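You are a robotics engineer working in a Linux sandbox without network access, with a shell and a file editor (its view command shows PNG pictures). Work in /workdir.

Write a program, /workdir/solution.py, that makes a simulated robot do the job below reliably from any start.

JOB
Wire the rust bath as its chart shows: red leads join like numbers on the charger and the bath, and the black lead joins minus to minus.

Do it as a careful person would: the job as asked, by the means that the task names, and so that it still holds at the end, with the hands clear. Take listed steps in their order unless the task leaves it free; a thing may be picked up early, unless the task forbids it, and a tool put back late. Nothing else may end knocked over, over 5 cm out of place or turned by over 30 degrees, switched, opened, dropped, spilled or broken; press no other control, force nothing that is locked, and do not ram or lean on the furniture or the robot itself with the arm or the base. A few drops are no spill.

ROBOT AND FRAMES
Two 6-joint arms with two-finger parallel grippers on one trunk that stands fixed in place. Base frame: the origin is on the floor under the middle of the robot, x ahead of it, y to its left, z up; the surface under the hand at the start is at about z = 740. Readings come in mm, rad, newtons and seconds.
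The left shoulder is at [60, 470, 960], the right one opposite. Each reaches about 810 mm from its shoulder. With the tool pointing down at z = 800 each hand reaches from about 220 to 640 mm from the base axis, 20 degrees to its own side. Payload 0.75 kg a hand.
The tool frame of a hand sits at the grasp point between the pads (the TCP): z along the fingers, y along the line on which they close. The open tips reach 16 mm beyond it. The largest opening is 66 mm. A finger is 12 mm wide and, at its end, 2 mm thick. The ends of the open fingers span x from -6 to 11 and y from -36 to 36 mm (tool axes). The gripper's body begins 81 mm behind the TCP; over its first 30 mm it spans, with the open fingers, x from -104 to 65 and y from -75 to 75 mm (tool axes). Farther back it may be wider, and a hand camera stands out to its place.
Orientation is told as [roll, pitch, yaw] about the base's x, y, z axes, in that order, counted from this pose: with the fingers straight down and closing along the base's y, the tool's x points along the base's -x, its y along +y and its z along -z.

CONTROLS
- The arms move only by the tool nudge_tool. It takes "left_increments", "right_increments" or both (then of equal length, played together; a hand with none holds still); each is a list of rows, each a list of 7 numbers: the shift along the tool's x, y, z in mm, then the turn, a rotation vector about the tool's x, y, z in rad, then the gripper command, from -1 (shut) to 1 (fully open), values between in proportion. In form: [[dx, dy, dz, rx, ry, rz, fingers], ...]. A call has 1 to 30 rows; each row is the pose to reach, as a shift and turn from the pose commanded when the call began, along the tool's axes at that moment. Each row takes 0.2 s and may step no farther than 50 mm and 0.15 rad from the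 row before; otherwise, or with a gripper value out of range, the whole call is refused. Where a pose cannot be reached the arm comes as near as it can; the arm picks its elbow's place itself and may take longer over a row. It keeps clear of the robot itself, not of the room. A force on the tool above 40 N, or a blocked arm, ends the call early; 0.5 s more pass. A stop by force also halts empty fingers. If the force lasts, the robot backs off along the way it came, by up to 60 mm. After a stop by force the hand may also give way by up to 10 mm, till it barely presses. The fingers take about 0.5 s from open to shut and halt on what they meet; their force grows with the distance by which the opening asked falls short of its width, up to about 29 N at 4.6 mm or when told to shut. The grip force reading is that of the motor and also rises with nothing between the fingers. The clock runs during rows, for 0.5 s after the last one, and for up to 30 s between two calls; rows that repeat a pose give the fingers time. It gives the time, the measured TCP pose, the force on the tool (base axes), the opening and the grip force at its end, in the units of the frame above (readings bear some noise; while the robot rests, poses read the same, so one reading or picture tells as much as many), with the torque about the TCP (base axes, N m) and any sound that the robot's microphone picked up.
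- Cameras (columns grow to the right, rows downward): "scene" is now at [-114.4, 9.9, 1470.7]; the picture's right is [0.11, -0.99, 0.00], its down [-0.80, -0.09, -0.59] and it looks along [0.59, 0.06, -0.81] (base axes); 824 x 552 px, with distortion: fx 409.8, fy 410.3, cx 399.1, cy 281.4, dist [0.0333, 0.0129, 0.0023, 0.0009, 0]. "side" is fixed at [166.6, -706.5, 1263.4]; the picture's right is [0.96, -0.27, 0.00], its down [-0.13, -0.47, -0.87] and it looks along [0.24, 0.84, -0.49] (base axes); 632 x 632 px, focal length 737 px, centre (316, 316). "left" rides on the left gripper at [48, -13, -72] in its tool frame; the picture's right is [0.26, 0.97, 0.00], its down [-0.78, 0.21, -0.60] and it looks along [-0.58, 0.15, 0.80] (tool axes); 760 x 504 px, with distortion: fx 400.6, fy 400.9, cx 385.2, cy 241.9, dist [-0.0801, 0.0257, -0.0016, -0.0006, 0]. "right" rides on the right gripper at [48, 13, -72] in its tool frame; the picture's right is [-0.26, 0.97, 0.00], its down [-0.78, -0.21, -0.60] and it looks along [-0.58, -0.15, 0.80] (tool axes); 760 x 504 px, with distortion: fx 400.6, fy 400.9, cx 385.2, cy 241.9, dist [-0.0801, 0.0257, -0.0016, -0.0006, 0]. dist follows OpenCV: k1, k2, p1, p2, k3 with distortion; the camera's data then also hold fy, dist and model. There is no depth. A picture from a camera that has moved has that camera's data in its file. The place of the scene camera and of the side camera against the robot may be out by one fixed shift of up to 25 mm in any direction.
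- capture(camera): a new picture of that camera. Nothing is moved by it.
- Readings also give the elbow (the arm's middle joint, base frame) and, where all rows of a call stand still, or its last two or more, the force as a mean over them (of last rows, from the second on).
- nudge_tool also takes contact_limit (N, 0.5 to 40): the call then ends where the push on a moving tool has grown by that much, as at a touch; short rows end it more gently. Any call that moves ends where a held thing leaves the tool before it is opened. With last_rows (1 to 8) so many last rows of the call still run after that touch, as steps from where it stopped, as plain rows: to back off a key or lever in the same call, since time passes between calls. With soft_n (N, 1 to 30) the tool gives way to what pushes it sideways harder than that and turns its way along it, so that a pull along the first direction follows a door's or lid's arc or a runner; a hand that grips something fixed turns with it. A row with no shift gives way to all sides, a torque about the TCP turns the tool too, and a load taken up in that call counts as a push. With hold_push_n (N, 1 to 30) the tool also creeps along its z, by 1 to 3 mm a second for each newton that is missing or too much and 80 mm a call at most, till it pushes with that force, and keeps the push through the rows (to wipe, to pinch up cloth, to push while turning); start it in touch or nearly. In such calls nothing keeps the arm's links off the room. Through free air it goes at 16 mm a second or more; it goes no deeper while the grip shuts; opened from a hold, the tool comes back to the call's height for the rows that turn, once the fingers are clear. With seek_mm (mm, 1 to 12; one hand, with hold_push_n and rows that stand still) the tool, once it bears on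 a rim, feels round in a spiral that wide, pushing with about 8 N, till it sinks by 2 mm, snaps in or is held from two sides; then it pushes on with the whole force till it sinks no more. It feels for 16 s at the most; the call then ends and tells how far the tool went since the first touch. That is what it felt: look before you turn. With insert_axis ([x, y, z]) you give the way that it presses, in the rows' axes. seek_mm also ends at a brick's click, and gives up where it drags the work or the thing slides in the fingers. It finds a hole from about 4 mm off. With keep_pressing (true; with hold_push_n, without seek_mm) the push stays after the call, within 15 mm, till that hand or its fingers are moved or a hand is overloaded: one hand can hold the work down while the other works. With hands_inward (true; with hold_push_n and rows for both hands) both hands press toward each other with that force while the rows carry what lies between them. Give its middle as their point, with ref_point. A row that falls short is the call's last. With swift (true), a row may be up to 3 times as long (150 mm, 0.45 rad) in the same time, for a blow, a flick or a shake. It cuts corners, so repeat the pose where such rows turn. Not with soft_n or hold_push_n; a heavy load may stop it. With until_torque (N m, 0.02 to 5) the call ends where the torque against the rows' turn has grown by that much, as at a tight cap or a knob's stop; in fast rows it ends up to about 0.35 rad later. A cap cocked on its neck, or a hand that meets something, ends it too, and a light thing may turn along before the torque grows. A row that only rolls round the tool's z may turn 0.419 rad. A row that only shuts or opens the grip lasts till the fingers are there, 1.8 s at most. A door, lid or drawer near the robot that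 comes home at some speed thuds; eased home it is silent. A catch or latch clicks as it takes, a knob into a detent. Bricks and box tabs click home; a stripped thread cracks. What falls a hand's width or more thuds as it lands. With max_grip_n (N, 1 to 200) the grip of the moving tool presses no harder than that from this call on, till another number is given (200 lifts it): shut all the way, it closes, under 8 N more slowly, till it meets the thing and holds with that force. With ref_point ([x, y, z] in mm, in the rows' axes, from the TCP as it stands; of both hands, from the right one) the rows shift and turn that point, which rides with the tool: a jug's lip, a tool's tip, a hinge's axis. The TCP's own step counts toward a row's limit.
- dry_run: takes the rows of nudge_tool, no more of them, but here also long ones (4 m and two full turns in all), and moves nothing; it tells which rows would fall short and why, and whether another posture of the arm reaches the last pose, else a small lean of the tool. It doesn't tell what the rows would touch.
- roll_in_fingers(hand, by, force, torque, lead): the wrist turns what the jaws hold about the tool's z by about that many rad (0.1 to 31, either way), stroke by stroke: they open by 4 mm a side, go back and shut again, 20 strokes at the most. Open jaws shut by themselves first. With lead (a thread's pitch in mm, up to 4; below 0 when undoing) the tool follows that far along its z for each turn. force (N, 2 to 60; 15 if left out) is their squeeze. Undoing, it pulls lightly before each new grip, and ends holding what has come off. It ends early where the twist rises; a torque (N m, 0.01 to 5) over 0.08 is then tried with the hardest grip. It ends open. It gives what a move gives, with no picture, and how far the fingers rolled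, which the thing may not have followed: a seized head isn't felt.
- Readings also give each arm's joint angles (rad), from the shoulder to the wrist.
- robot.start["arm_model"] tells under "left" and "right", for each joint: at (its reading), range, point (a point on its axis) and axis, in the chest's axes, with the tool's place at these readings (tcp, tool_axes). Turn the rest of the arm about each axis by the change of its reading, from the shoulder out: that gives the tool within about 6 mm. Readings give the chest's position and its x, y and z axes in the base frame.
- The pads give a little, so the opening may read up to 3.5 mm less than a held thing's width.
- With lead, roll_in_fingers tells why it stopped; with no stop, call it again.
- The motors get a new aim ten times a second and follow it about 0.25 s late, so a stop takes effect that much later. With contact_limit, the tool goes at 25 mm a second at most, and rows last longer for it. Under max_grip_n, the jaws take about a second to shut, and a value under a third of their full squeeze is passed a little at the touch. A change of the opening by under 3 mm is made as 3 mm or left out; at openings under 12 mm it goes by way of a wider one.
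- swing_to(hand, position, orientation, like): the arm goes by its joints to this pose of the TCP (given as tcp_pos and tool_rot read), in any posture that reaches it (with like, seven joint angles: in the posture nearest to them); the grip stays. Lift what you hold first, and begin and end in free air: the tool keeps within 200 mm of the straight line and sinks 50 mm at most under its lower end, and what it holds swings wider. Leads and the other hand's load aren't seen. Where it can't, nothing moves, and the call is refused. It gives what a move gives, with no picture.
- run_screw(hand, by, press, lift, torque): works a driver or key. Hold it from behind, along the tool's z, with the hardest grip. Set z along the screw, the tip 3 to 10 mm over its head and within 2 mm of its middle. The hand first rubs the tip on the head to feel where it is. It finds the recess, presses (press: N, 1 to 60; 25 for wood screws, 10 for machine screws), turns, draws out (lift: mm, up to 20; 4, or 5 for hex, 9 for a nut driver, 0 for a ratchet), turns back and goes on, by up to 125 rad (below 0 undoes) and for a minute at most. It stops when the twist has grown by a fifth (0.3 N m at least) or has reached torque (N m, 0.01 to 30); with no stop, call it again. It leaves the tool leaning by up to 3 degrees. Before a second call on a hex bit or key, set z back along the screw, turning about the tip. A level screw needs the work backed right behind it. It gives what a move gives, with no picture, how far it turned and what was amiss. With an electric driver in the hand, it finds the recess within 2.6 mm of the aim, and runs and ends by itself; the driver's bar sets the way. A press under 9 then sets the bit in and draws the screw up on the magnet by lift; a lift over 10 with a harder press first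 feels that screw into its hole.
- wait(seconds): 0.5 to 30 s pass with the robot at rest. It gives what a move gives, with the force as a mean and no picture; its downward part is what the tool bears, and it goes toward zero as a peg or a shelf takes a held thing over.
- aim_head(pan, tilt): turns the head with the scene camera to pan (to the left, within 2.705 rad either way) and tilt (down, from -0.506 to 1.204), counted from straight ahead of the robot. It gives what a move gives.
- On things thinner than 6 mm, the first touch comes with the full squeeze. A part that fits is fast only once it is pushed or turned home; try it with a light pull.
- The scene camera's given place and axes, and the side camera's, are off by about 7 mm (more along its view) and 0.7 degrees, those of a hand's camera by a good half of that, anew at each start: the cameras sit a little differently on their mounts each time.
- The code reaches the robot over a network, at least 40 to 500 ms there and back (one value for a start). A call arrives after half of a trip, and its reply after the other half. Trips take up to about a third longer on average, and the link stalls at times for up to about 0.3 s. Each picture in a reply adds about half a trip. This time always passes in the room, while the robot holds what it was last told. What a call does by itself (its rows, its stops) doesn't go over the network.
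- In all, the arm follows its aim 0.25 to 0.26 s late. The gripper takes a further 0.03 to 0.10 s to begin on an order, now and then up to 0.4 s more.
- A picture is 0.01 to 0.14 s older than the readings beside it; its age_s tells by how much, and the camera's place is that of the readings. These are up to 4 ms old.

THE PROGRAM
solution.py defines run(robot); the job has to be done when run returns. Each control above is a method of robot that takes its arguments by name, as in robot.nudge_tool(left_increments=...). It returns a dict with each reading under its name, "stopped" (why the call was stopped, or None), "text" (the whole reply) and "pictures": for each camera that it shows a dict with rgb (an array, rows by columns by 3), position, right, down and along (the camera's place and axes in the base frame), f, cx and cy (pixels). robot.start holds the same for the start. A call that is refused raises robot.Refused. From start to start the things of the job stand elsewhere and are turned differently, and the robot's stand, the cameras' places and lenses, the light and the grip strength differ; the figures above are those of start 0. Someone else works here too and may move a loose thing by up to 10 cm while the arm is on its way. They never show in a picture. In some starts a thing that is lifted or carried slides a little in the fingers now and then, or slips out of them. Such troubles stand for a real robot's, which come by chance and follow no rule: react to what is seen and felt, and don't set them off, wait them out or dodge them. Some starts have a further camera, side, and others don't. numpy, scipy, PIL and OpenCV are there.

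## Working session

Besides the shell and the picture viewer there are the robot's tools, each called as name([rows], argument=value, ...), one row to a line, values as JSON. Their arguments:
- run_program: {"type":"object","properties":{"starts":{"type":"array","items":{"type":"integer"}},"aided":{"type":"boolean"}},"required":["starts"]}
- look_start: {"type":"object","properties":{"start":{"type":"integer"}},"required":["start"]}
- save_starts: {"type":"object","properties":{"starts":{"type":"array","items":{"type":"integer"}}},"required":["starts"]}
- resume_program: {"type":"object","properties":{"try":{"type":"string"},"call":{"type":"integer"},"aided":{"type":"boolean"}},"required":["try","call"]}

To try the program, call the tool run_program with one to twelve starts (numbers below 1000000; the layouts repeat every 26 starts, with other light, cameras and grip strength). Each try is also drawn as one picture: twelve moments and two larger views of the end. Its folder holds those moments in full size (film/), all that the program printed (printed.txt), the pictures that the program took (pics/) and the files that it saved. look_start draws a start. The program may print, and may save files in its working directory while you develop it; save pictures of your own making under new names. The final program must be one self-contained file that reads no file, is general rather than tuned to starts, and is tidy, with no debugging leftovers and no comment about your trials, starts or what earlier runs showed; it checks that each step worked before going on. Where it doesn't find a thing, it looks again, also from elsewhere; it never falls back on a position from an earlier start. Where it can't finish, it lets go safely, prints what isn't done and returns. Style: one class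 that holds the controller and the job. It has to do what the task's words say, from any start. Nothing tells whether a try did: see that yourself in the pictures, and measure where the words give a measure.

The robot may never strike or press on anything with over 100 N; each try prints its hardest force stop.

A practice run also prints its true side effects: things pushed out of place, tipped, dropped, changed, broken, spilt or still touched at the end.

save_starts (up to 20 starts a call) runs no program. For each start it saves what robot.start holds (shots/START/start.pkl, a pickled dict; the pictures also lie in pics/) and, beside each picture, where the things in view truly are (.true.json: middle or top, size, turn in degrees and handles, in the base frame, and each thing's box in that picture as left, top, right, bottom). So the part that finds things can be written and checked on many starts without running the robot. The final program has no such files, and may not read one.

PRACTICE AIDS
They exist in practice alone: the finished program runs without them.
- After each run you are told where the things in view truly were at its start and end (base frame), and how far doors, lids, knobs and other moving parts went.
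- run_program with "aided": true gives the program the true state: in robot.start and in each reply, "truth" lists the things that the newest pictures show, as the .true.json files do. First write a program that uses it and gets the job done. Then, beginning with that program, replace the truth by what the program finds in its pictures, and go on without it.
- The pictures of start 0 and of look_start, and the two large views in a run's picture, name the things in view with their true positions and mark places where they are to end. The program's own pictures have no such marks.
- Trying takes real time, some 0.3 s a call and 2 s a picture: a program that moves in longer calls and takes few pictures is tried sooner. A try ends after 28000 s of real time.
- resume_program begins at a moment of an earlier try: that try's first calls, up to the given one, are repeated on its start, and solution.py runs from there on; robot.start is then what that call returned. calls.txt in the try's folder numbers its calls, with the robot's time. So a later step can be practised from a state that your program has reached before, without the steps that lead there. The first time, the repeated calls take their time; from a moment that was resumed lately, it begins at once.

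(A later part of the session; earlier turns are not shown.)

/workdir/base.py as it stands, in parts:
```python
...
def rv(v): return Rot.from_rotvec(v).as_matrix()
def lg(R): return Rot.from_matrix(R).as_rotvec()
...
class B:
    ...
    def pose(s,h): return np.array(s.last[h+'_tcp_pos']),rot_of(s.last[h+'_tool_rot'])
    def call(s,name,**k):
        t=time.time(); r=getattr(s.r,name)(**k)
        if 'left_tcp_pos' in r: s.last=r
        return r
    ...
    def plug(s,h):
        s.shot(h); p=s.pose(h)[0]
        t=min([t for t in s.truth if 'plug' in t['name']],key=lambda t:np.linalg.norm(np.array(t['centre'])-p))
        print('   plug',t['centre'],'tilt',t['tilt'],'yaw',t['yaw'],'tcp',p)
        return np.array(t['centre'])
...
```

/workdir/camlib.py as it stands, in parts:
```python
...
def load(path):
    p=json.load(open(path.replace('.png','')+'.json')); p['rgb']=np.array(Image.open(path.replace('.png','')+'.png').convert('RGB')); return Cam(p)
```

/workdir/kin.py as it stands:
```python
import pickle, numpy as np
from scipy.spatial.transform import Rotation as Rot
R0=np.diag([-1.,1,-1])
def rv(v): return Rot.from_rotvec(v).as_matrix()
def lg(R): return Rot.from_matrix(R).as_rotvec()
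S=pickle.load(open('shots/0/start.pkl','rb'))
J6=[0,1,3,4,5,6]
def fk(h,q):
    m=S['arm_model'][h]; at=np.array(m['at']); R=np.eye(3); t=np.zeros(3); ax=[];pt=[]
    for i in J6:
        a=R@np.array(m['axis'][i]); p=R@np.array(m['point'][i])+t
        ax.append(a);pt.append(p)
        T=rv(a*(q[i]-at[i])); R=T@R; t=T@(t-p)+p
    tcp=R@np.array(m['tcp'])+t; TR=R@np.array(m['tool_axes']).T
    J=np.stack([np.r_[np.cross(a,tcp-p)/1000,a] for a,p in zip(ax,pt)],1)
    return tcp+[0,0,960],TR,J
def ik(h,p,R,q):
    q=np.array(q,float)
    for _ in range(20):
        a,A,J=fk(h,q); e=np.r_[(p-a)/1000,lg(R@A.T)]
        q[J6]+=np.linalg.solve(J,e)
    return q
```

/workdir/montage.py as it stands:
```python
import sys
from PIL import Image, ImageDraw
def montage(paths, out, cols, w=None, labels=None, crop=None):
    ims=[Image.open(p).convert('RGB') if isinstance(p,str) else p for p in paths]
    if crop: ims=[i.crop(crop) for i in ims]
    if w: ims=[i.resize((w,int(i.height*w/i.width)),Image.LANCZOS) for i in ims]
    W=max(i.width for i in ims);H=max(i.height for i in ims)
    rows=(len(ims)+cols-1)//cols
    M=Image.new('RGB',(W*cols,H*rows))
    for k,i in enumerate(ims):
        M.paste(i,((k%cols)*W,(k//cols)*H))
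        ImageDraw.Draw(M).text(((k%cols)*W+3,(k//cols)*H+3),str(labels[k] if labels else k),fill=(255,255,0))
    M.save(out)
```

View /workdir/v/a.png

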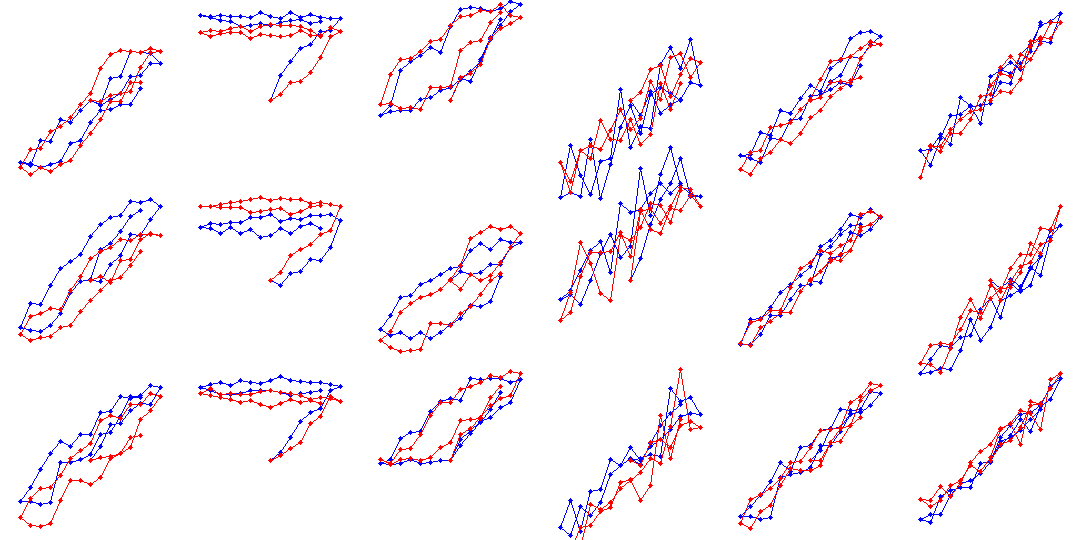

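```bash
cd /workdir && cat > an5.py <<'EOF'
import glob, kin, cv2
from kin import *
np.set_printoptions(precision=2,suppress=True,linewidth=220,sign=' ',floatmode='fixed')
m,D=pickle.load(open('runs/014_start0/data.pkl','rb')); kin.S['arm_model']=m
h='right'; qc=np.cumsum([x for x,_ in D],0); q0=None
for c,(dq,r) in list(zip(qc,D))[:56]:
    q=np.array(r[h+'_joint angles']); p,R,J=fk(h,q)
    if q0 is None: q0=q[J6]-c; print(np.degrees(q))
    tau=-J.T@np.r_[r.get(h+'_mean force',r[h+'_force']),r[h+'_wrist_torque']]
    print('c',np.degrees(c),'q',np.degrees(q[J6]-q0),'tau',tau.round(1)[:5],'fk',(p-r[h+'_tcp_pos']).round(1))
EOF
python3 an5.py
```

```text
[ 43.37  18.11   0.00 105.20 -68.70  21.72  85.60]
c [ 0.10  0.10  0.12  0.25  0.25  0.50] q [ 0.10  0.10  0.12  0.25  0.25  0.50] tau [-0.30  1.10  1.10  0.10  0.20] fk [ 0.80 -0.30  0.50]
c [ 0.20  0.20  0.24  0.50  0.50  1.00] q [ 0.10  0.10  0.52  0.14  0.25  1.19] tau [ 0.10  0.30  0.20  0.10 -0.00] fk [ 0.50 -0.30  0.60]
c [ 0.30  0.30  0.36  0.75  0.75  1.50] q [ 0.21  0.27  0.64  0.82  0.65  1.07] tau [-0.30  0.70  0.40  0.00  0.20] fk [-0.20 -0.30 -0.50]
c [ 0.40  0.40  0.48  1.00  1.00  2.00] q [ 0.21  0.27  0.75  0.82  0.65  1.82] tau [-0.20  0.90  0.70  0.10  0.10] fk [ 0.00 -0.40 -0.40]
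c [ 0.50  0.50  0.60  1.25  1.25  2.50] q [ 0.21  0.39  1.04  0.25  0.65  3.19] tau [-0.10  0.70  0.60  0.10  0.10] fk [ 0.10 -0.50 -0.60]
c [ 0.60  0.60  0.72  1.50  1.50  3.00] q [ 0.44  0.50  1.15  0.54  1.11  3.88] tau [ 0.30  0.40  0.30  0.00 -0.00] fk [ 0.30  0.00  0.10]
c [ 0.70  0.70  0.84  1.75  1.75  3.50] q [ 0.62  0.67  1.21  1.05  1.63  3.82] tau [ 0.30  0.40  0.00  0.00 -0.10] fk [ 0.20 -0.50  0.30]
c [ 0.80  0.80  0.96  2.00  2.00  4.00] q [ 0.73  0.79  1.21  1.05  1.63  4.51] tau [ 0.10  0.50  0.30  0.10  0.00] fk [-0.20  0.60  0.00]
c [ 0.70  0.70  0.84  1.75  1.75  3.50] q [ 0.73  0.79  1.32  0.42  1.63  4.68] tau [ 0.20  0.50  0.40  0.00 -0.10] fk [-0.20  0.30  0.10]
c [ 0.60  0.60  0.72  1.50  1.50  3.00] q [ 0.73  0.79  1.32  1.17  1.63  3.59] tau [-0.00 -0.10 -0.60 -0.10 -0.20] fk [ 0.00  0.40 -0.10]
c [ 0.50  0.50  0.60  1.25  1.25  2.50] q [ 0.73  0.79  1.32  0.94  1.34  2.91] tau [ 0.30  0.60  0.10  0.00 -0.20] fk [-0.20  0.40  0.10]
c [ 0.40  0.40  0.48  1.00  1.00  2.00] q [ 0.62  0.79  1.32  0.14  1.11  2.79] tau [-0.00  0.20  0.20 -0.00 -0.10] fk [ 0.30 -0.00  0.30]
c [ 0.30  0.30  0.36  0.75  0.75  1.50] q [ 0.62  0.79  1.21  0.42  1.11  1.82] tau [-0.30 -0.40 -0.90 -0.10 -0.20] fk [ 0.50  0.30  1.00]
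c [ 0.20  0.20  0.24  0.50  0.50  1.00] q [ 0.44  0.79  1.21 -0.27  0.71  1.82] tau [ 0.20  0.60 -0.20 -0.10 -0.30] fk [ 0.40 -0.00  0.60]
c [ 0.10  0.10  0.12  0.25  0.25  0.50] q [ 0.21  0.79  1.15 -0.55  0.25  1.30] tau [ 0.10  0.10 -0.50 -0.10 -0.20] fk [ 0.10 -0.30  0.40]
c [ 0.00  0.00  0.00  0.00  0.00  0.00] q [ 0.10  0.79  0.92  0.02  0.02 -0.02] tau [ 0.20 -0.20 -1.40 -0.20 -0.40] fk [ 0.40 -0.10  0.60]
c [-0.10 -0.10 -0.12 -0.25 -0.25 -0.50] q [ 0.04  0.79  0.92 -0.84 -0.27  0.33] tau [ 0.10 -0.40 -0.40 -0.10 -0.10] fk [ 0.10  0.20  0.20]
c [-0.20 -0.20 -0.24 -0.50 -0.50 -1.00] q [-0.19  0.79  0.81 -1.24 -0.55 -0.30] tau [ 0.30 -0.70 -0.60 -0.10 -0.20] fk [ 0.70 -0.20  0.60]
c [-0.30 -0.30 -0.36 -0.75 -0.75 -1.50] q [-0.19  0.79  0.75 -1.35 -0.55 -0.59] tau [-0.00 -0.80 -1.10 -0.20 -0.20] fk [ 0.50 -0.10  0.40]
c [-0.40 -0.40 -0.48 -1.00 -1.00 -2.00] q [-0.30  0.79  0.75 -1.13 -1.07 -1.68] tau [-0.40 -1.00 -1.10 -0.10 -0.10] fk [-0.10  0.10 -0.30]
c [-0.50 -0.50 -0.60 -1.25 -1.25 -2.50] q [-0.30  0.79  0.52 -1.87 -1.07 -1.68] tau [-0.00 -0.60 -0.70 -0.10 -0.10] fk [ 0.00  0.20  0.10]
c [-0.60 -0.60 -0.72 -1.50 -1.50 -3.00] q [-0.59  0.79  0.23 -1.53 -1.58 -3.22] tau [-0.00 -0.70 -0.50 -0.00 -0.10] fk [ 0.40 -0.60 -0.40]
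c [-0.50 -0.50 -0.60 -1.25 -1.25 -2.50] q [-0.59  0.79  0.12 -2.27 -1.58 -1.62] tau [-0.50 -0.70 -0.40 -0.10  0.20] fk [ 0.50  0.00  0.10]
c [-0.40 -0.40 -0.48 -1.00 -1.00 -2.00] q [-0.47  0.79  0.12 -1.13 -1.24 -2.02] tau [ 1.00 -0.60 -0.30  0.00 -0.20] fk [-0.00  0.30 -0.20]
c [-0.30 -0.30 -0.36 -0.75 -0.75 -1.50] q [-0.47  0.67  0.12 -1.35 -1.07 -0.99] tau [ 0.40 -0.20  0.40  0.10  0.00] fk [-0.20  0.60  1.10]
c [-0.20 -0.20 -0.24 -0.50 -0.50 -1.00] q [-0.47  0.67  0.23 -0.67 -0.84 -0.88] tau [-0.20 -0.30  0.20  0.00  0.30] fk [-0.10 -0.10  0.50]
c [-0.10 -0.10 -0.12 -0.25 -0.25 -0.50] q [-0.36  0.67  0.35 -0.84 -0.78 -0.30] tau [-0.00  0.00  0.50  0.00  0.10] fk [-0.10  0.50  0.60]
c [-0.00 -0.00  0.00  0.00  0.00  0.00] q [-0.30  0.67  0.41 -0.72 -0.67  0.61] tau [ 0.00  0.10  0.20  0.10  0.10] fk [-0.00 -0.00  0.40]
c [ 0.10  0.10  0.12  0.25  0.25  0.50] q [-0.19  0.67  0.52 -0.67 -0.27  1.19] tau [-0.20  0.00  0.60  0.00  0.30] fk [ 0.00 -0.40  0.10]
c [ 0.20  0.20  0.24  0.50  0.50  1.00] q [ 0.04  0.67  0.81 -1.07 -0.04  2.22] tau [ 0.10  0.10  0.60  0.10  0.20] fk [-0.10  0.70  0.70]
c [ 0.30  0.30  0.36  0.75  0.75  1.50] q [ 0.10  0.67  0.92 -0.72  0.25  2.79] tau [-0.30 -0.20  0.50  0.00  0.30] fk [ 0.40 -0.10  0.70]
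c [ 0.40  0.40  0.48  1.00  1.00  2.00] q [ 0.10  0.67  1.04  0.42  0.42  2.28] tau [ 0.10  0.50  0.70  0.10  0.20] fk [ 0.20 -0.40  0.60]
c [ 0.50  0.50  0.60  1.25  1.25  2.50] q [ 0.33  0.67  1.15 -0.04  0.71  3.42] tau [ 0.40  1.10  1.40  0.20  0.20] fk [ 0.20  0.00  0.60]
c [ 0.60  0.60  0.72  1.50  1.50  3.00] q [ 0.33  0.67  1.32  0.42  0.82  3.82] tau [-0.30  0.80  1.10  0.10  0.30] fk [ 0.20 -0.30  0.50]
c [ 0.64  0.56  0.95  1.58  1.10  3.54] q [ 0.44  0.79  1.32  0.94  0.82  3.82] tau [ 0.40  1.00  1.00  0.20 -0.00] fk [ 0.30  0.40 -0.30]
c [ 1.03  0.84  0.70  0.63  0.63  3.60] q [ 0.90  0.79  1.44 -0.67  0.82  4.91] tau [ 0.10  0.30  0.00 -0.00 -0.10] fk [ 0.10 -0.70 -0.30]
c [ 0.33  0.78  0.25  0.08  0.22  3.13] q [ 0.44  0.79  1.32 -0.44  0.25  3.82] tau [-0.10  0.00 -1.00 -0.20 -0.30] fk [ 0.30 -0.10  0.40]
c [ 0.45  1.09  0.20  1.11 -0.28  3.66] q [ 0.44  1.07  1.15  1.05 -0.27  3.42] tau [ 0.10  0.30 -0.90 -0.10 -0.40] fk [ 0.00 -0.10 -0.40]
c [ 0.73  1.12 -0.07  0.41 -0.62  3.99] q [ 0.50  1.07  0.92  1.05 -0.38  3.48] tau [ 0.80  0.60 -0.40 -0.00 -0.60] fk [ 0.50 -0.30  0.10]
c [ 0.42  1.06 -0.12  0.82 -0.46  4.52] q [ 0.50  1.07  0.92 -0.27 -0.44  5.71] tau [ 0.20  0.20 -0.50 -0.10 -0.30] fk [ 0.20 -0.60 -0.10]
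c [ 0.23  1.02  0.16  1.94 -1.40  6.79] q [ 0.33  1.07  0.81  1.34 -1.24  6.97] tau [ 0.20  0.40 -0.20  0.00 -0.20] fk [ 0.60  0.10  0.70]
c [ 0.63  1.25  0.25  1.70 -0.31  9.73] q [ 0.50  1.30  0.92  0.82 -0.55 10.30] tau [ 0.30 -0.10 -0.30 -0.10 -0.10] fk [-0.20 -0.20 -0.70]
c [ 1.17  1.65  0.38  0.80 -0.31 10.72] q [ 1.02  1.59  0.92 -0.84 -0.55 12.07] tau [ 0.50  0.80  0.50  0.10 -0.10] fk [-0.20  0.20  0.10]
c [ 0.78  1.77  0.54  1.32 -1.20  9.72] q [ 0.90  1.70  1.04  0.14 -1.24 10.99] tau [ 0.10  0.90  0.70  0.10 -0.10] fk [ 0.20  0.10  0.30]
c [ 0.65  1.41  1.16  0.95 -0.95  9.34] q [ 0.50  1.82  1.72 -0.55 -1.58 10.70] tau [-0.20  0.40  0.50  0.10  0.10] fk [ 0.50  0.10 -0.40]
c [ 1.13  1.81  1.39 -0.70 -0.92 10.36] q [ 0.90  1.82  1.84 -2.33 -1.24 11.79] tau [ 0.10  0.60  0.50  0.00  0.10] fk [ 0.70 -0.50 -0.40]
c [ 1.43  1.63  2.05 -1.69 -1.41 11.76] q [ 1.13  1.82  2.64 -3.47 -1.64 13.28] tau [ 0.10  0.70  0.80  0.10 -0.00] fk [-0.10  0.20 -0.20]
c [ 1.44  2.23  2.12 -2.17 -1.69 10.13] q [ 1.25  2.11  2.70 -2.84 -1.87 10.58] tau [ 0.10  0.70  0.30  0.00 -0.20] fk [-0.40  0.30 -0.20]
c [ 1.06  2.42  2.33 -1.20 -2.26 12.66] q [ 1.25  2.39  2.70 -2.04 -2.16 13.22] tau [ 0.00  0.80  0.60  0.10 -0.10] fk [-0.30  0.70  0.00]
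c [ 0.98  2.89  2.17 -1.75 -2.07 14.21] q [ 1.13  2.79  2.70 -2.73 -2.27 15.23] tau [ 0.10  0.50  0.40  0.00 -0.00] fk [ 0.00  0.40  0.10]
c [ 1.02  2.71  1.69 -2.80 -1.70 15.69] q [ 1.13  2.79  2.70 -3.07 -2.04 15.80] tau [ 0.50 -0.00 -1.20 -0.10 -0.40] fk [-0.20  0.40 -0.00]
c [ 0.97  2.39  2.00 -3.76 -2.23 16.62] q [ 1.02  2.79  2.64 -5.54 -2.04 18.38] tau [-0.50  0.60  0.40  0.00  0.10] fk [ 0.70 -0.50  0.30]
c [ 0.30  2.51  1.79 -3.68 -2.29 16.93] q [ 0.44  2.79  2.64 -4.73 -2.39 17.92] tau [-0.50  0.20 -0.20 -0.00  0.00] fk [-0.00  0.40  0.30]
c [ 0.51  2.28  2.30 -3.14 -1.65 18.67] q [ 0.44  2.79  2.64 -3.25 -2.16 18.09] tau [ 0.30  0.30  0.30  0.10 -0.00] fk [-0.20  0.40  0.20]
c [ 0.74  2.53  2.33 -4.21 -1.76 17.52] q [ 0.44  2.79  2.70 -5.14 -1.98 18.49] tau [-0.30  0.50  0.50  0.00  0.10] fk [-0.10 -0.00  0.40]
c [ 0.32  2.61  2.13 -4.98 -2.54 17.92] q [ 0.44  2.91  2.70 -6.22 -2.56 19.12] tau [ 0.10  0.30 -0.00  0.00 -0.20] fk [-0.40  0.70 -0.60]
```

```bash
cd /workdir && cat > an6.py <<'EOF'
import glob, kin
from kin import *
np.set_printoptions(precision=2,suppress=True,linewidth=220,sign=' ',floatmode='fixed')
for d in sorted(glob.glob('runs/014_*')):
  m,D=pickle.load(open(d+'/data.pkl','rb')); kin.S['arm_model']=m
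  for h in ('left','right'):
    qc=np.cumsum([x for x,_ in D],0)
    q=np.array([ik(h,np.array(r[h+'_tcp_pos']),Rot.from_euler('xyz',r[h+'_tool_rot']).as_matrix()@R0,r[h+'_joint angles'])[J6] for _,r in D])
    qr=np.array([r[h+'_joint angles'] for _,r in D])[:,J6]
    out=[];res=[]
    for j in range(6):
        best=(9,)
        for w in np.radians(np.arange(0,2.5,.05)):
            # one-step prediction with offset b
            e=qc[:,j]-q[:,j]
            for lo in np.linspace(e.min()-w*.3,e.max()-w*.7,25):
                pred=np.clip(q[:-1,j],qc[1:,j]-lo-w,qc[1:,j]-lo); r=q[1:,j]-pred
                if np.sqrt(np.mean(r**2))<best[0]: best=(np.sqrt(np.mean(r**2)),w,r)
        out.append(np.degrees(best[:2])); res.append(best[2])
    res=np.array(res).T; J=fk(h,D[0][1][h+'_joint angles'])[2]; X=res@J.T
    print(d[-7:],h,'band',np.array(out)[:,1],'rms',np.array(out)[:,0],'tcp',X.std(0)*[1e3,1e3,1e3,57,57,57],'q-qr',np.degrees((q-qr).std(0)))
    if d.endswith('start0') and h=='right': print('autocorr',[np.corrcoef(res[1:,j],res[:-1,j])[0,1].round(2) for j in range(6)]); print(np.corrcoef(res.T))
EOF
python3 an6.py
```

```text
_start0 left band [ 0.30  1.90  0.70  0.05  0.45  0.00] rms [ 0.08  0.05  0.09  0.58  0.16  0.58] tcp [ 0.45  0.46  0.69  0.18  0.20  0.14] q-qr [ 0.04  0.04  0.05  0.17  0.08  0.15]
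_start0 right band [ 0.35  2.00  0.65  0.10  0.45  0.10] rms [ 0.07  0.05  0.10  0.56  0.16  0.57] tcp [ 0.48  0.50  0.64  0.15  0.17  0.14] q-qr [ 0.05  0.05  0.05  0.15  0.07  0.15]
autocorr [np.float64(0.24), np.float64(0.07), np.float64(0.27), np.float64(0.15), np.float64(0.11), np.float64(0.08)]
[[ 1.00  0.03 -0.22  0.06  0.68 -0.04]
 [ 0.03  1.00 -0.14 -0.18  0.08  0.19]
 [-0.22 -0.14  1.00 -0.51 -0.37  0.54]
 [ 0.06 -0.18 -0.51  1.00  0.33 -0.95]
 [ 0.68  0.08 -0.37  0.33  1.00 -0.28]
 [-0.04  0.19  0.54 -0.95 -0.28  1.00]]
start20 left band [ 0.35  1.35  0.85  0.30  0.50  0.35] rms [ 0.09  0.06  0.08  0.55  0.19  0.58] tcp [ 0.52  0.54  0.62  0.21  0.18  0.19] q-qr [ 0.04  0.04  0.05  0.15  0.07  0.14]
start20 right band [ 0.35  1.80  0.60  0.40  0.35  0.20] rms [ 0.07  0.04  0.10  0.49  0.17  0.51] tcp [ 0.44  0.61  0.72  0.17  0.17  0.18] q-qr [ 0.04  0.04  0.04  0.15  0.06  0.14]
_start6 left band [ 0.25  1.45  0.75  0.15  0.40  0.25] rms [ 0.08  0.05  0.08  0.42  0.17  0.41] tcp [ 0.46  0.47  0.54  0.13  0.15  0.16] q-qr [ 0.05  0.04  0.04  0.15  0.07  0.14]
_start6 right band [ 0.35  1.35  0.70  0.10  0.35  0.40] rms [ 0.07  0.06  0.10  0.49  0.15  0.53] tcp [ 0.50  0.53  0.71  0.16  0.16  0.15] q-qr [ 0.04  0.04  0.05  0.15  0.07  0.14]
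```

```bash
cd /workdir
cat > e11.py <<'EOF'
J6=[0,1,3,4,5,6]
HALF=np.radians([.32,1.4,.68,.1,.4,.1])/2
STIFF=np.array([150,230,260,57,87,10.])*1000
def run(robot):
    b=B(robot); h=min(('left','right'),key=lambda h:robot.start[h+'_grip_width']); b.g[h]=-1.
    p0,Q0=b.pose(h); S=dict(lag=np.zeros(6))
    def jac():
        m=robot.start['arm_model'][h]; at=np.array(m['at']); q=b.last[h+'_joint angles']; R=np.eye(3); t=np.zeros(3); ax=[];pt=[]
        for i in J6:
            a=R@np.array(m['axis'][i]); p=R@np.array(m['point'][i])+t; ax.append(a); pt.append(p)
            T=rv(a*(q[i]-at[i])); R=T@R; t=T@(t-p)+p
        tcp=R@np.array(m['tcp'])+t
        return np.stack([np.r_[np.cross(a,tcp-p),a] for a,p in zip(ax,pt)],1)
    def show(tag,r):
        p,R=b.pose(h)
        print(tag,'d',(p-p0).round(1),'rot',np.degrees(lg(R@Q0.T)).round(1),'F',np.round(r[h+'_force']),'SNAP'*('snap' in r['text']),(r['stopped'] or '')[:50])
    def go(tag,rows,**k):
        r=b.call('nudge_tool',**{h+'_increments':[[*map(float,x),-1.] for x in rows]},**k)
        if tag: show(tag,r)
        return r
    def fine(tag,p,R,F=0,n=3,free=True):
        q,Q=b.pose(h); J=jac(); dq=np.linalg.solve(J,np.r_[p-q,lg(R@Q.T)])
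        want=np.where(np.abs(dq)>np.radians(.03),np.sign(dq)*HALF,np.clip(S['lag'],-HALF,HALF))
        if F: want=np.sign(np.linalg.solve(J,[0,0,-1,0,0,0]))*HALF+J.T@np.r_[0,0,-F,np.cross(Q@[23.6,0,32],[0,0,-F])]/STIFF
        rows=[]
        for k in np.arange(n+1)/n:
            t=J@(k*dq+(want-S['lag'])*(k if F else 1)); rows.append(np.r_[Q.T@t[:3],Q.T@t[3:]])
        r=go(tag,rows); q2,Q2=b.pose(h); mv=np.linalg.solve(J,np.r_[q2-q,lg(Q2@Q.T)])
        S['lag']=want+dq-mv
        if free and not F: S['lag']=np.where(np.abs(mv)>np.radians(.15),np.sign(mv)*HALF,np.clip(S['lag'],-HALF,HALF))
        return r
    up=np.array([0,0,1.])
    def dn(): return b.pose(h)[1].T@-up
    ax=lambda: list(map(float,dn()))
    fine(None,p0+up*14,Q0); fine(None,p0+up*6,Q0)
    for i in range(4):
        fine('hover',p0-up*2+OFF,Q0)
        if np.linalg.norm((b.pose(h)[0]-p0-OFF)[:2])<.6: break
    fine('down',p0-up*12+OFF,Q0,free=False)
    b.plug(h)
    if V==1:
        for f in (10,18,26):
            r=go('push%d'%f,[np.zeros(6)]*12,hold_push_n=f,soft_n=1,insert_axis=ax())
            if 'snap' in r['text']: break
    if V==3:
        p1,Q1=b.pose(h)
        for f in (4,7,10,13,16,19,22,25,28):
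            r=fine('ff%d'%f,np.r_[p1[:2],b.pose(h)[0][2]],Q1,F=f)
            if 'snap' in r['text']: break
    b.plug(h)
EOF
(cat base.py; echo "V=1;OFF=np.zeros(3)"; cat e11.py) > solution.py
```

```text
(no output)
```

resume_program(try="011_start0", call=231, aided=true)

```text
start 0: the program ran to its end; ended at 338 s after 12 calls; force stops 0; side effects: rb lead2 b is still touched; rb lead2 b does not stay where it was left; picture: runs/015_start0/film.png
truly, at the start (base frame, mm): red lead middle [229.0, 30.0, 743.0]; red banana plug middle [233.0, 299.0, 747.0], turned 178.0 degrees; red banana plug middle [225.0, -239.0, 747.0], turned 177.0 degrees; red lead middle [272.0, 58.0, 743.0]; red banana plug middle [269.0, 327.0, 747.0], turned 179.0 degrees; red banana plug middle [276.0, -211.0, 747.0], turned 179.0 degrees; red lead middle [352.0, 27.0, 743.0]; red banana plug middle [352.0, 296.0, 747.0], turned -180.0 degrees; red banana plug middle [352.0, -242.0, 747.0], turned 180.0 degrees; red lead middle [417.0, 65.0, 743.0]; red banana plug middle [427.0, 333.0, 747.0], turned 176.0 degrees; red banana plug middle [406.0, -204.0, 747.0], turned 176.0 degrees; black lead middle [319.0, 6.0, 743.0]; black banana plug middle [316.0, 275.0, 747.0], turned 179.0 degrees; black banana plug middle [322.0, -263.0, 747.0], turned 179.0 degrees; grey rust bath middle [516.0, -92.0, 793.0], turned -90.0 degrees
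truly, at the end (base frame, mm): red lead middle [229.0, 30.0, 743.0]; red banana plug middle [233.0, 299.0, 747.0], turned 178.0 degrees; red banana plug middle [225.0, -239.0, 747.0], turned 177.0 degrees; red lead middle [272.0, 58.0, 743.0]; red banana plug middle [269.0, 327.0, 747.0], turned 179.0 degrees; red banana plug middle [276.0, -211.0, 747.0], turned 179.0 degrees; red lead middle [528.0, -8.0, 879.0]; red banana plug middle [633.0, 131.0, 764.0], turned -73.0 degrees; red banana plug middle [492.0, -177.0, 869.0], turned 158.0 degrees; red lead middle [482.0, 90.0, 817.0]; red banana plug middle [518.0, 218.0, 828.0], turned -156.0 degrees; red banana plug middle [480.0, -6.0, 861.0], turned -176.0 degrees; black lead middle [319.0, 6.0, 743.0]; black banana plug middle [316.0, 275.0, 747.0], turned -179.0 degrees; black banana plug middle [322.0, -263.0, 747.0], turned -179.0 degrees; grey rust bath middle [516.0, -92.0, 793.0], turned -90.0 degrees
hover d [1.5 1.9 6.3] rot [ 0.5 -0.7  0. ] F [0. 0. 2.]  
hover d [-0.2 -0.7 -3.6] rot [ 0.1 -0.  -0.2] F [-1. -0.  2.]  
hover d [-0.4 -0.7 -3.7] rot [-0.3  0.3 -0. ] F [-1. -0. -2.]  
hover d [ 0.4 -0.5 -2.6] rot [-0.  -0.1 -0.2] F [ 2.  2. -0.]  
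down d [ 0.5  1.  -9. ] rot [ 0.4 -0.3  0.2] F [1. 1. 1.]  
   plug [480.0, -177.0, 873.0] tilt 10 yaw 158.0 tcp [ 476.5 -186.8  882.1]
push10 d [ 2.5  1.6 -9.5] rot [ 0.5 -1.1  0.5] F [-0. -0.  8.]  
push18 d [  4.7   1.3 -10.4] rot [ 1.  -3.   0.4] F [-3. -3. 20.]  
push26 d [ 12.2   0.2 -16. ] rot [ 2.2 -4.9  0. ] F [ 8. -2. 24.]  
   plug [492.0, -177.0, 869.0] tilt 33 yaw 158.0 tcp [ 488.2 -187.6  875.1]
```

```bash
cd /workdir && (cat base.py; echo "V=3;OFF=np.zeros(3)"; cat e11.py) > solution.py
```

```text
(no output)
```

resume_program(try="011_start0", call=231, aided=true)

```text
start 0: the program ran to its end; ended at 342 s after 18 calls; force stops 0; side effects: rb lead2 b is still touched; picture: runs/016_start0/film.png
truly, at the start (base frame, mm): red lead middle [229.0, 30.0, 743.0]; red banana plug middle [233.0, 299.0, 747.0], turned 178.0 degrees; red banana plug middle [225.0, -239.0, 747.0], turned 177.0 degrees; red lead middle [272.0, 58.0, 743.0]; red banana plug middle [269.0, 327.0, 747.0], turned 179.0 degrees; red banana plug middle [276.0, -211.0, 747.0], turned 179.0 degrees; red lead middle [352.0, 27.0, 743.0]; red banana plug middle [352.0, 296.0, 747.0], turned -180.0 degrees; red banana plug middle [352.0, -242.0, 747.0], turned 180.0 degrees; red lead middle [417.0, 65.0, 743.0]; red banana plug middle [427.0, 333.0, 747.0], turned 176.0 degrees; red banana plug middle [406.0, -204.0, 747.0], turned 176.0 degrees; black lead middle [319.0, 6.0, 743.0]; black banana plug middle [316.0, 275.0, 747.0], turned 179.0 degrees; black banana plug middle [322.0, -263.0, 747.0], turned 179.0 degrees; grey rust bath middle [516.0, -92.0, 793.0], turned -90.0 degrees
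truly, at the end (base frame, mm): red lead middle [229.0, 30.0, 743.0]; red banana plug middle [233.0, 299.0, 747.0], turned 178.0 degrees; red banana plug middle [225.0, -239.0, 747.0], turned 177.0 degrees; red lead middle [272.0, 58.0, 743.0]; red banana plug middle [269.0, 327.0, 747.0], turned 179.0 degrees; red banana plug middle [276.0, -211.0, 747.0], turned 179.0 degrees; red lead middle [518.0, -9.0, 886.0]; red banana plug middle [633.0, 131.0, 764.0], turned -73.0 degrees; red banana plug middle [480.0, -178.0, 873.0], turned 158.0 degrees; red lead middle [482.0, 90.0, 817.0]; red banana plug middle [518.0, 218.0, 828.0], turned -156.0 degrees; red banana plug middle [480.0, -6.0, 861.0], turned -176.0 degrees; black lead middle [319.0, 6.0, 743.0]; black banana plug middle [316.0, 275.0, 747.0], turned -179.0 degrees; black banana plug middle [322.0, -263.0, 747.0], turned -179.0 degrees; grey rust bath middle [516.0, -92.0, 793.0], turned -90.0 degrees
hover d [1.5 1.9 6.3] rot [ 0.5 -0.7  0. ] F [0. 0. 2.]  
hover d [-0.2 -0.7 -3.6] rot [ 0.1 -0.  -0.2] F [-1. -0.  2.]  
hover d [-0.4 -0.7 -3.7] rot [-0.3  0.3 -0. ] F [-1. -0. -2.]  
hover d [ 0.4 -0.5 -2.6] rot [-0.  -0.1 -0.2] F [ 2.  2. -0.]  
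down d [ 0.5  1.  -9. ] rot [ 0.4 -0.3  0.2] F [1. 1. 1.]  
   plug [480.0, -177.0, 873.0] tilt 10 yaw 158.0 tcp [ 476.5 -186.8  882.1]
ff4 d [ 0.6  0.9 -9.5] rot [-0.  -0.5  0.7] F [-1. -0. 10.]  
ff7 d [ 0.8  0.7 -9.4] rot [ 0.1 -0.5  0.7] F [-0. -1. 14.]  
ff10 d [ 0.8  0.6 -9.3] rot [ 0.2 -0.4  0.6] F [ 2.  0. 13.]  
ff13 d [ 0.8  0.5 -9.4] rot [ 0.3 -0.5  0.5] F [ 2.  2. 16.]  
ff16 d [ 0.8  0.4 -9.4] rot [ 0.4 -0.7  0.6] F [ 3.  3. 23.]  
ff19 d [ 0.8  0.4 -9.4] rot [ 0.2 -0.6  0.8] F [ 5.  3. 23.]  
ff22 d [ 0.8  0.3 -9.4] rot [ 0.4 -0.5  0.7] F [ 6.  3. 26.]  
ff25 d [ 0.8  0.2 -9.4] rot [ 0.4 -0.5  0.7] F [ 6.  2. 28.]  
ff28 d [ 0.9  0.1 -9.6] rot [ 0.4 -0.4  0.6] F [ 6.  4. 33.]  
   plug [480.0, -178.0, 873.0] tilt 10 yaw 158.0 tcp [ 476.9 -187.7  881.5]
```

```bash
cd /workdir
for s in 0 6 20; do grep -B7 "does not see" runs/011_start$s/log.txt | grep -v "gauge\|standing" | sed 's/\["[a-z]* joints allow[^"]*"\]//' | tail -6 | cut -c1-140; echo; done; tail -5 runs/011_start0/log.txt | cut -c1-200
```

```text
  File "solution.py", line 872, in insert
    self.sight(hand, device, view, span, spread * np.repeat([10, .06], 3))
    ~~~~~~~~~~^^^^^^^^^^^^^^^^^^^^^^^^^^^^^^^^^^^^^^^^^^^^^^^^^^^^^^^^^^^^
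  File "solution.py", line 795, in sight
    raise Mishap(f"the {hand} hand does not see the {device.name}")
<run_path>.Mishap: the left hand does not see the charger

  File "solution.py", line 872, in insert
    self.sight(hand, device, view, span, spread * np.repeat([10, .06], 3))
    ~~~~~~~~~~^^^^^^^^^^^^^^^^^^^^^^^^^^^^^^^^^^^^^^^^^^^^^^^^^^^^^^^^^^^^
  File "solution.py", line 795, in sight
    raise Mishap(f"the {hand} hand does not see the {device.name}")
<run_path>.Mishap: the right hand does not see the bath

  File "solution.py", line 872, in insert
    self.sight(hand, device, view, span, spread * np.repeat([10, .06], 3))
    ~~~~~~~~~~^^^^^^^^^^^^^^^^^^^^^^^^^^^^^^^^^^^^^^^^^^^^^^^^^^^^^^^^^^^^
  File "solution.py", line 795, in sight
    raise Mishap(f"the {hand} hand does not see the {device.name}")
<run_path>.Mishap: the right hand does not see the bath

    ~~~~~~~~~~^^^^^^^^^^^^^^^^^^^^^^^^^^^^^^^^^^^^^^^^^^^^^^^^^^^^^^^^^^^^
  File "solution.py", line 795, in sight
    raise Mishap(f"the {hand} hand does not see the {device.name}")
<run_path>.Mishap: the left hand does not see the charger
```

```bash
cd /workdir && for s in 0 6 20; do grep -v "^ *File\|^    [a-zA-Z~]\|Traceback\|Mishap" runs/011_start$s/log.txt | grep "pic\| dev\|insert" | tail -5 | cut -c1-140; echo; done; python3 - <<'EOF'
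import glob
from montage import *
fs=[]
for s in (0,6,20):
    f=sorted(glob.glob(f'runs/011_start{s}/o*.jpg')); fs+=f[-2:]
print(fs)
montage(fs,'v/a.png',2,labels=[f[-14:] for f in fs],w=620)
EOF
```

```text
    #440 pic left true [272.0, -170.0, 748.0] tilt 90 yaw 1.0
    #447 pic left true [272.0, -170.0, 748.0] tilt 90 yaw 1.0
    #452 pic left true [269.0, -166.0, 817.0] tilt 88 yaw -4.0
 insert charger 1
    #456 pic left true [418.0, 239.0, 902.0] tilt 20 yaw -157.0

    #375 pic right true [291.0, -235.0, 748.0] tilt 90 yaw 162.0
    #378 pic right true [291.0, -235.0, 748.0] tilt 90 yaw 162.0
    #382 pic right true [289.0, -239.0, 829.0] tilt 91 yaw 160.0
 insert bath 3
    #386 pic right true [520.0, -194.0, 925.0] tilt 18 yaw 134.0

    #426 pic right true [336.0, -85.0, 747.0] tilt 90 yaw -180.0
    #430 pic right true [336.0, -85.0, 747.0] tilt 90 yaw -180.0
    #435 pic right true [336.0, -89.0, 823.0] tilt 92 yaw 176.0
 insert bath 3
    #439 pic right true [558.0, -118.0, 934.0] tilt 17 yaw -143.0

['runs/011_start0/o452.jpg', 'runs/011_start0/o456.jpg', 'runs/011_start6/o382.jpg', 'runs/011_start6/o386.jpg', 'runs/011_start20/o435.jpg', 'runs/011_start20/o439.jpg']
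```

View /workdir/v/a.png

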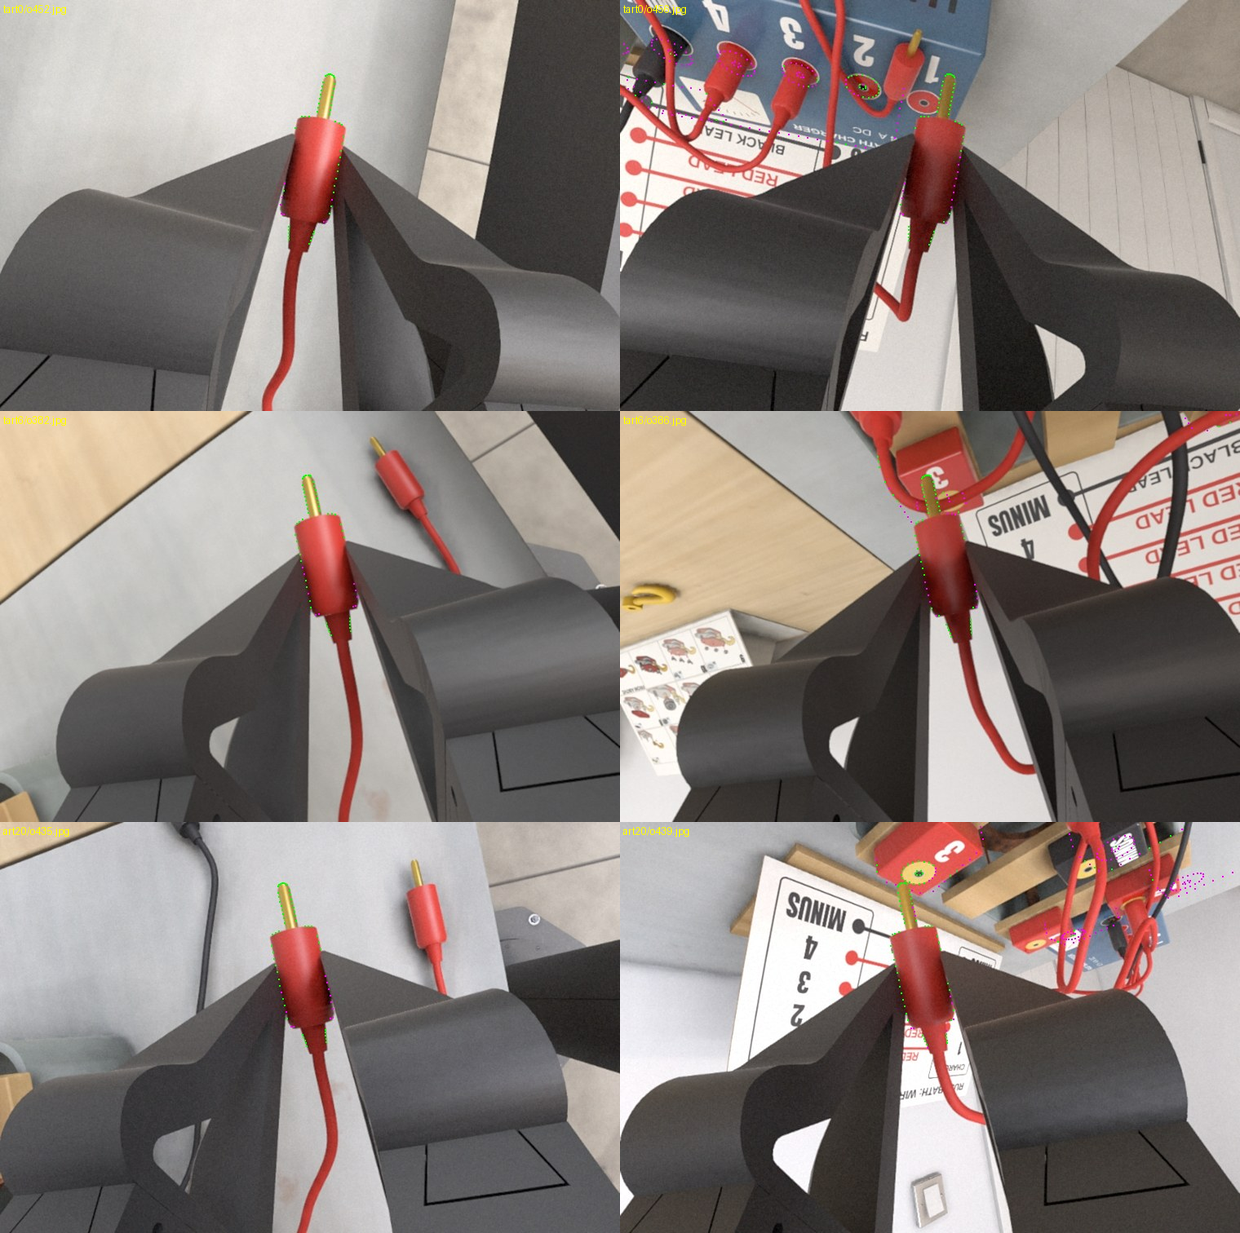

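```bash
cd /workdir && ls runs/011_start0/film | tr '\n' ' '; python3 - <<'EOF'
import glob
from montage import *
from PIL import Image
fs=[]
for s in (0,6,20):
    f=sorted(glob.glob(f'runs/011_start{s}/pics/*scene.png')); im=Image.open(f[-1]).convert('RGB'); fs.append(im.crop((230,130,600,400)).resize((740,540),Image.LANCZOS))
f=sorted(glob.glob('runs/011_start0/film/*'))
fs.append(Image.open(f[-1]).convert('RGB').resize((740,540)))
montage(fs,'v/a.png',2)
EOF
```

```text
00_0s.png 01_31s.png 02_63s.png 03_109s.png 04_146s.png 05_202s.png 06_242s.png 07_326s.png 08_415s.png 09_497s.png 10_551s.png 11_615s.png 
```

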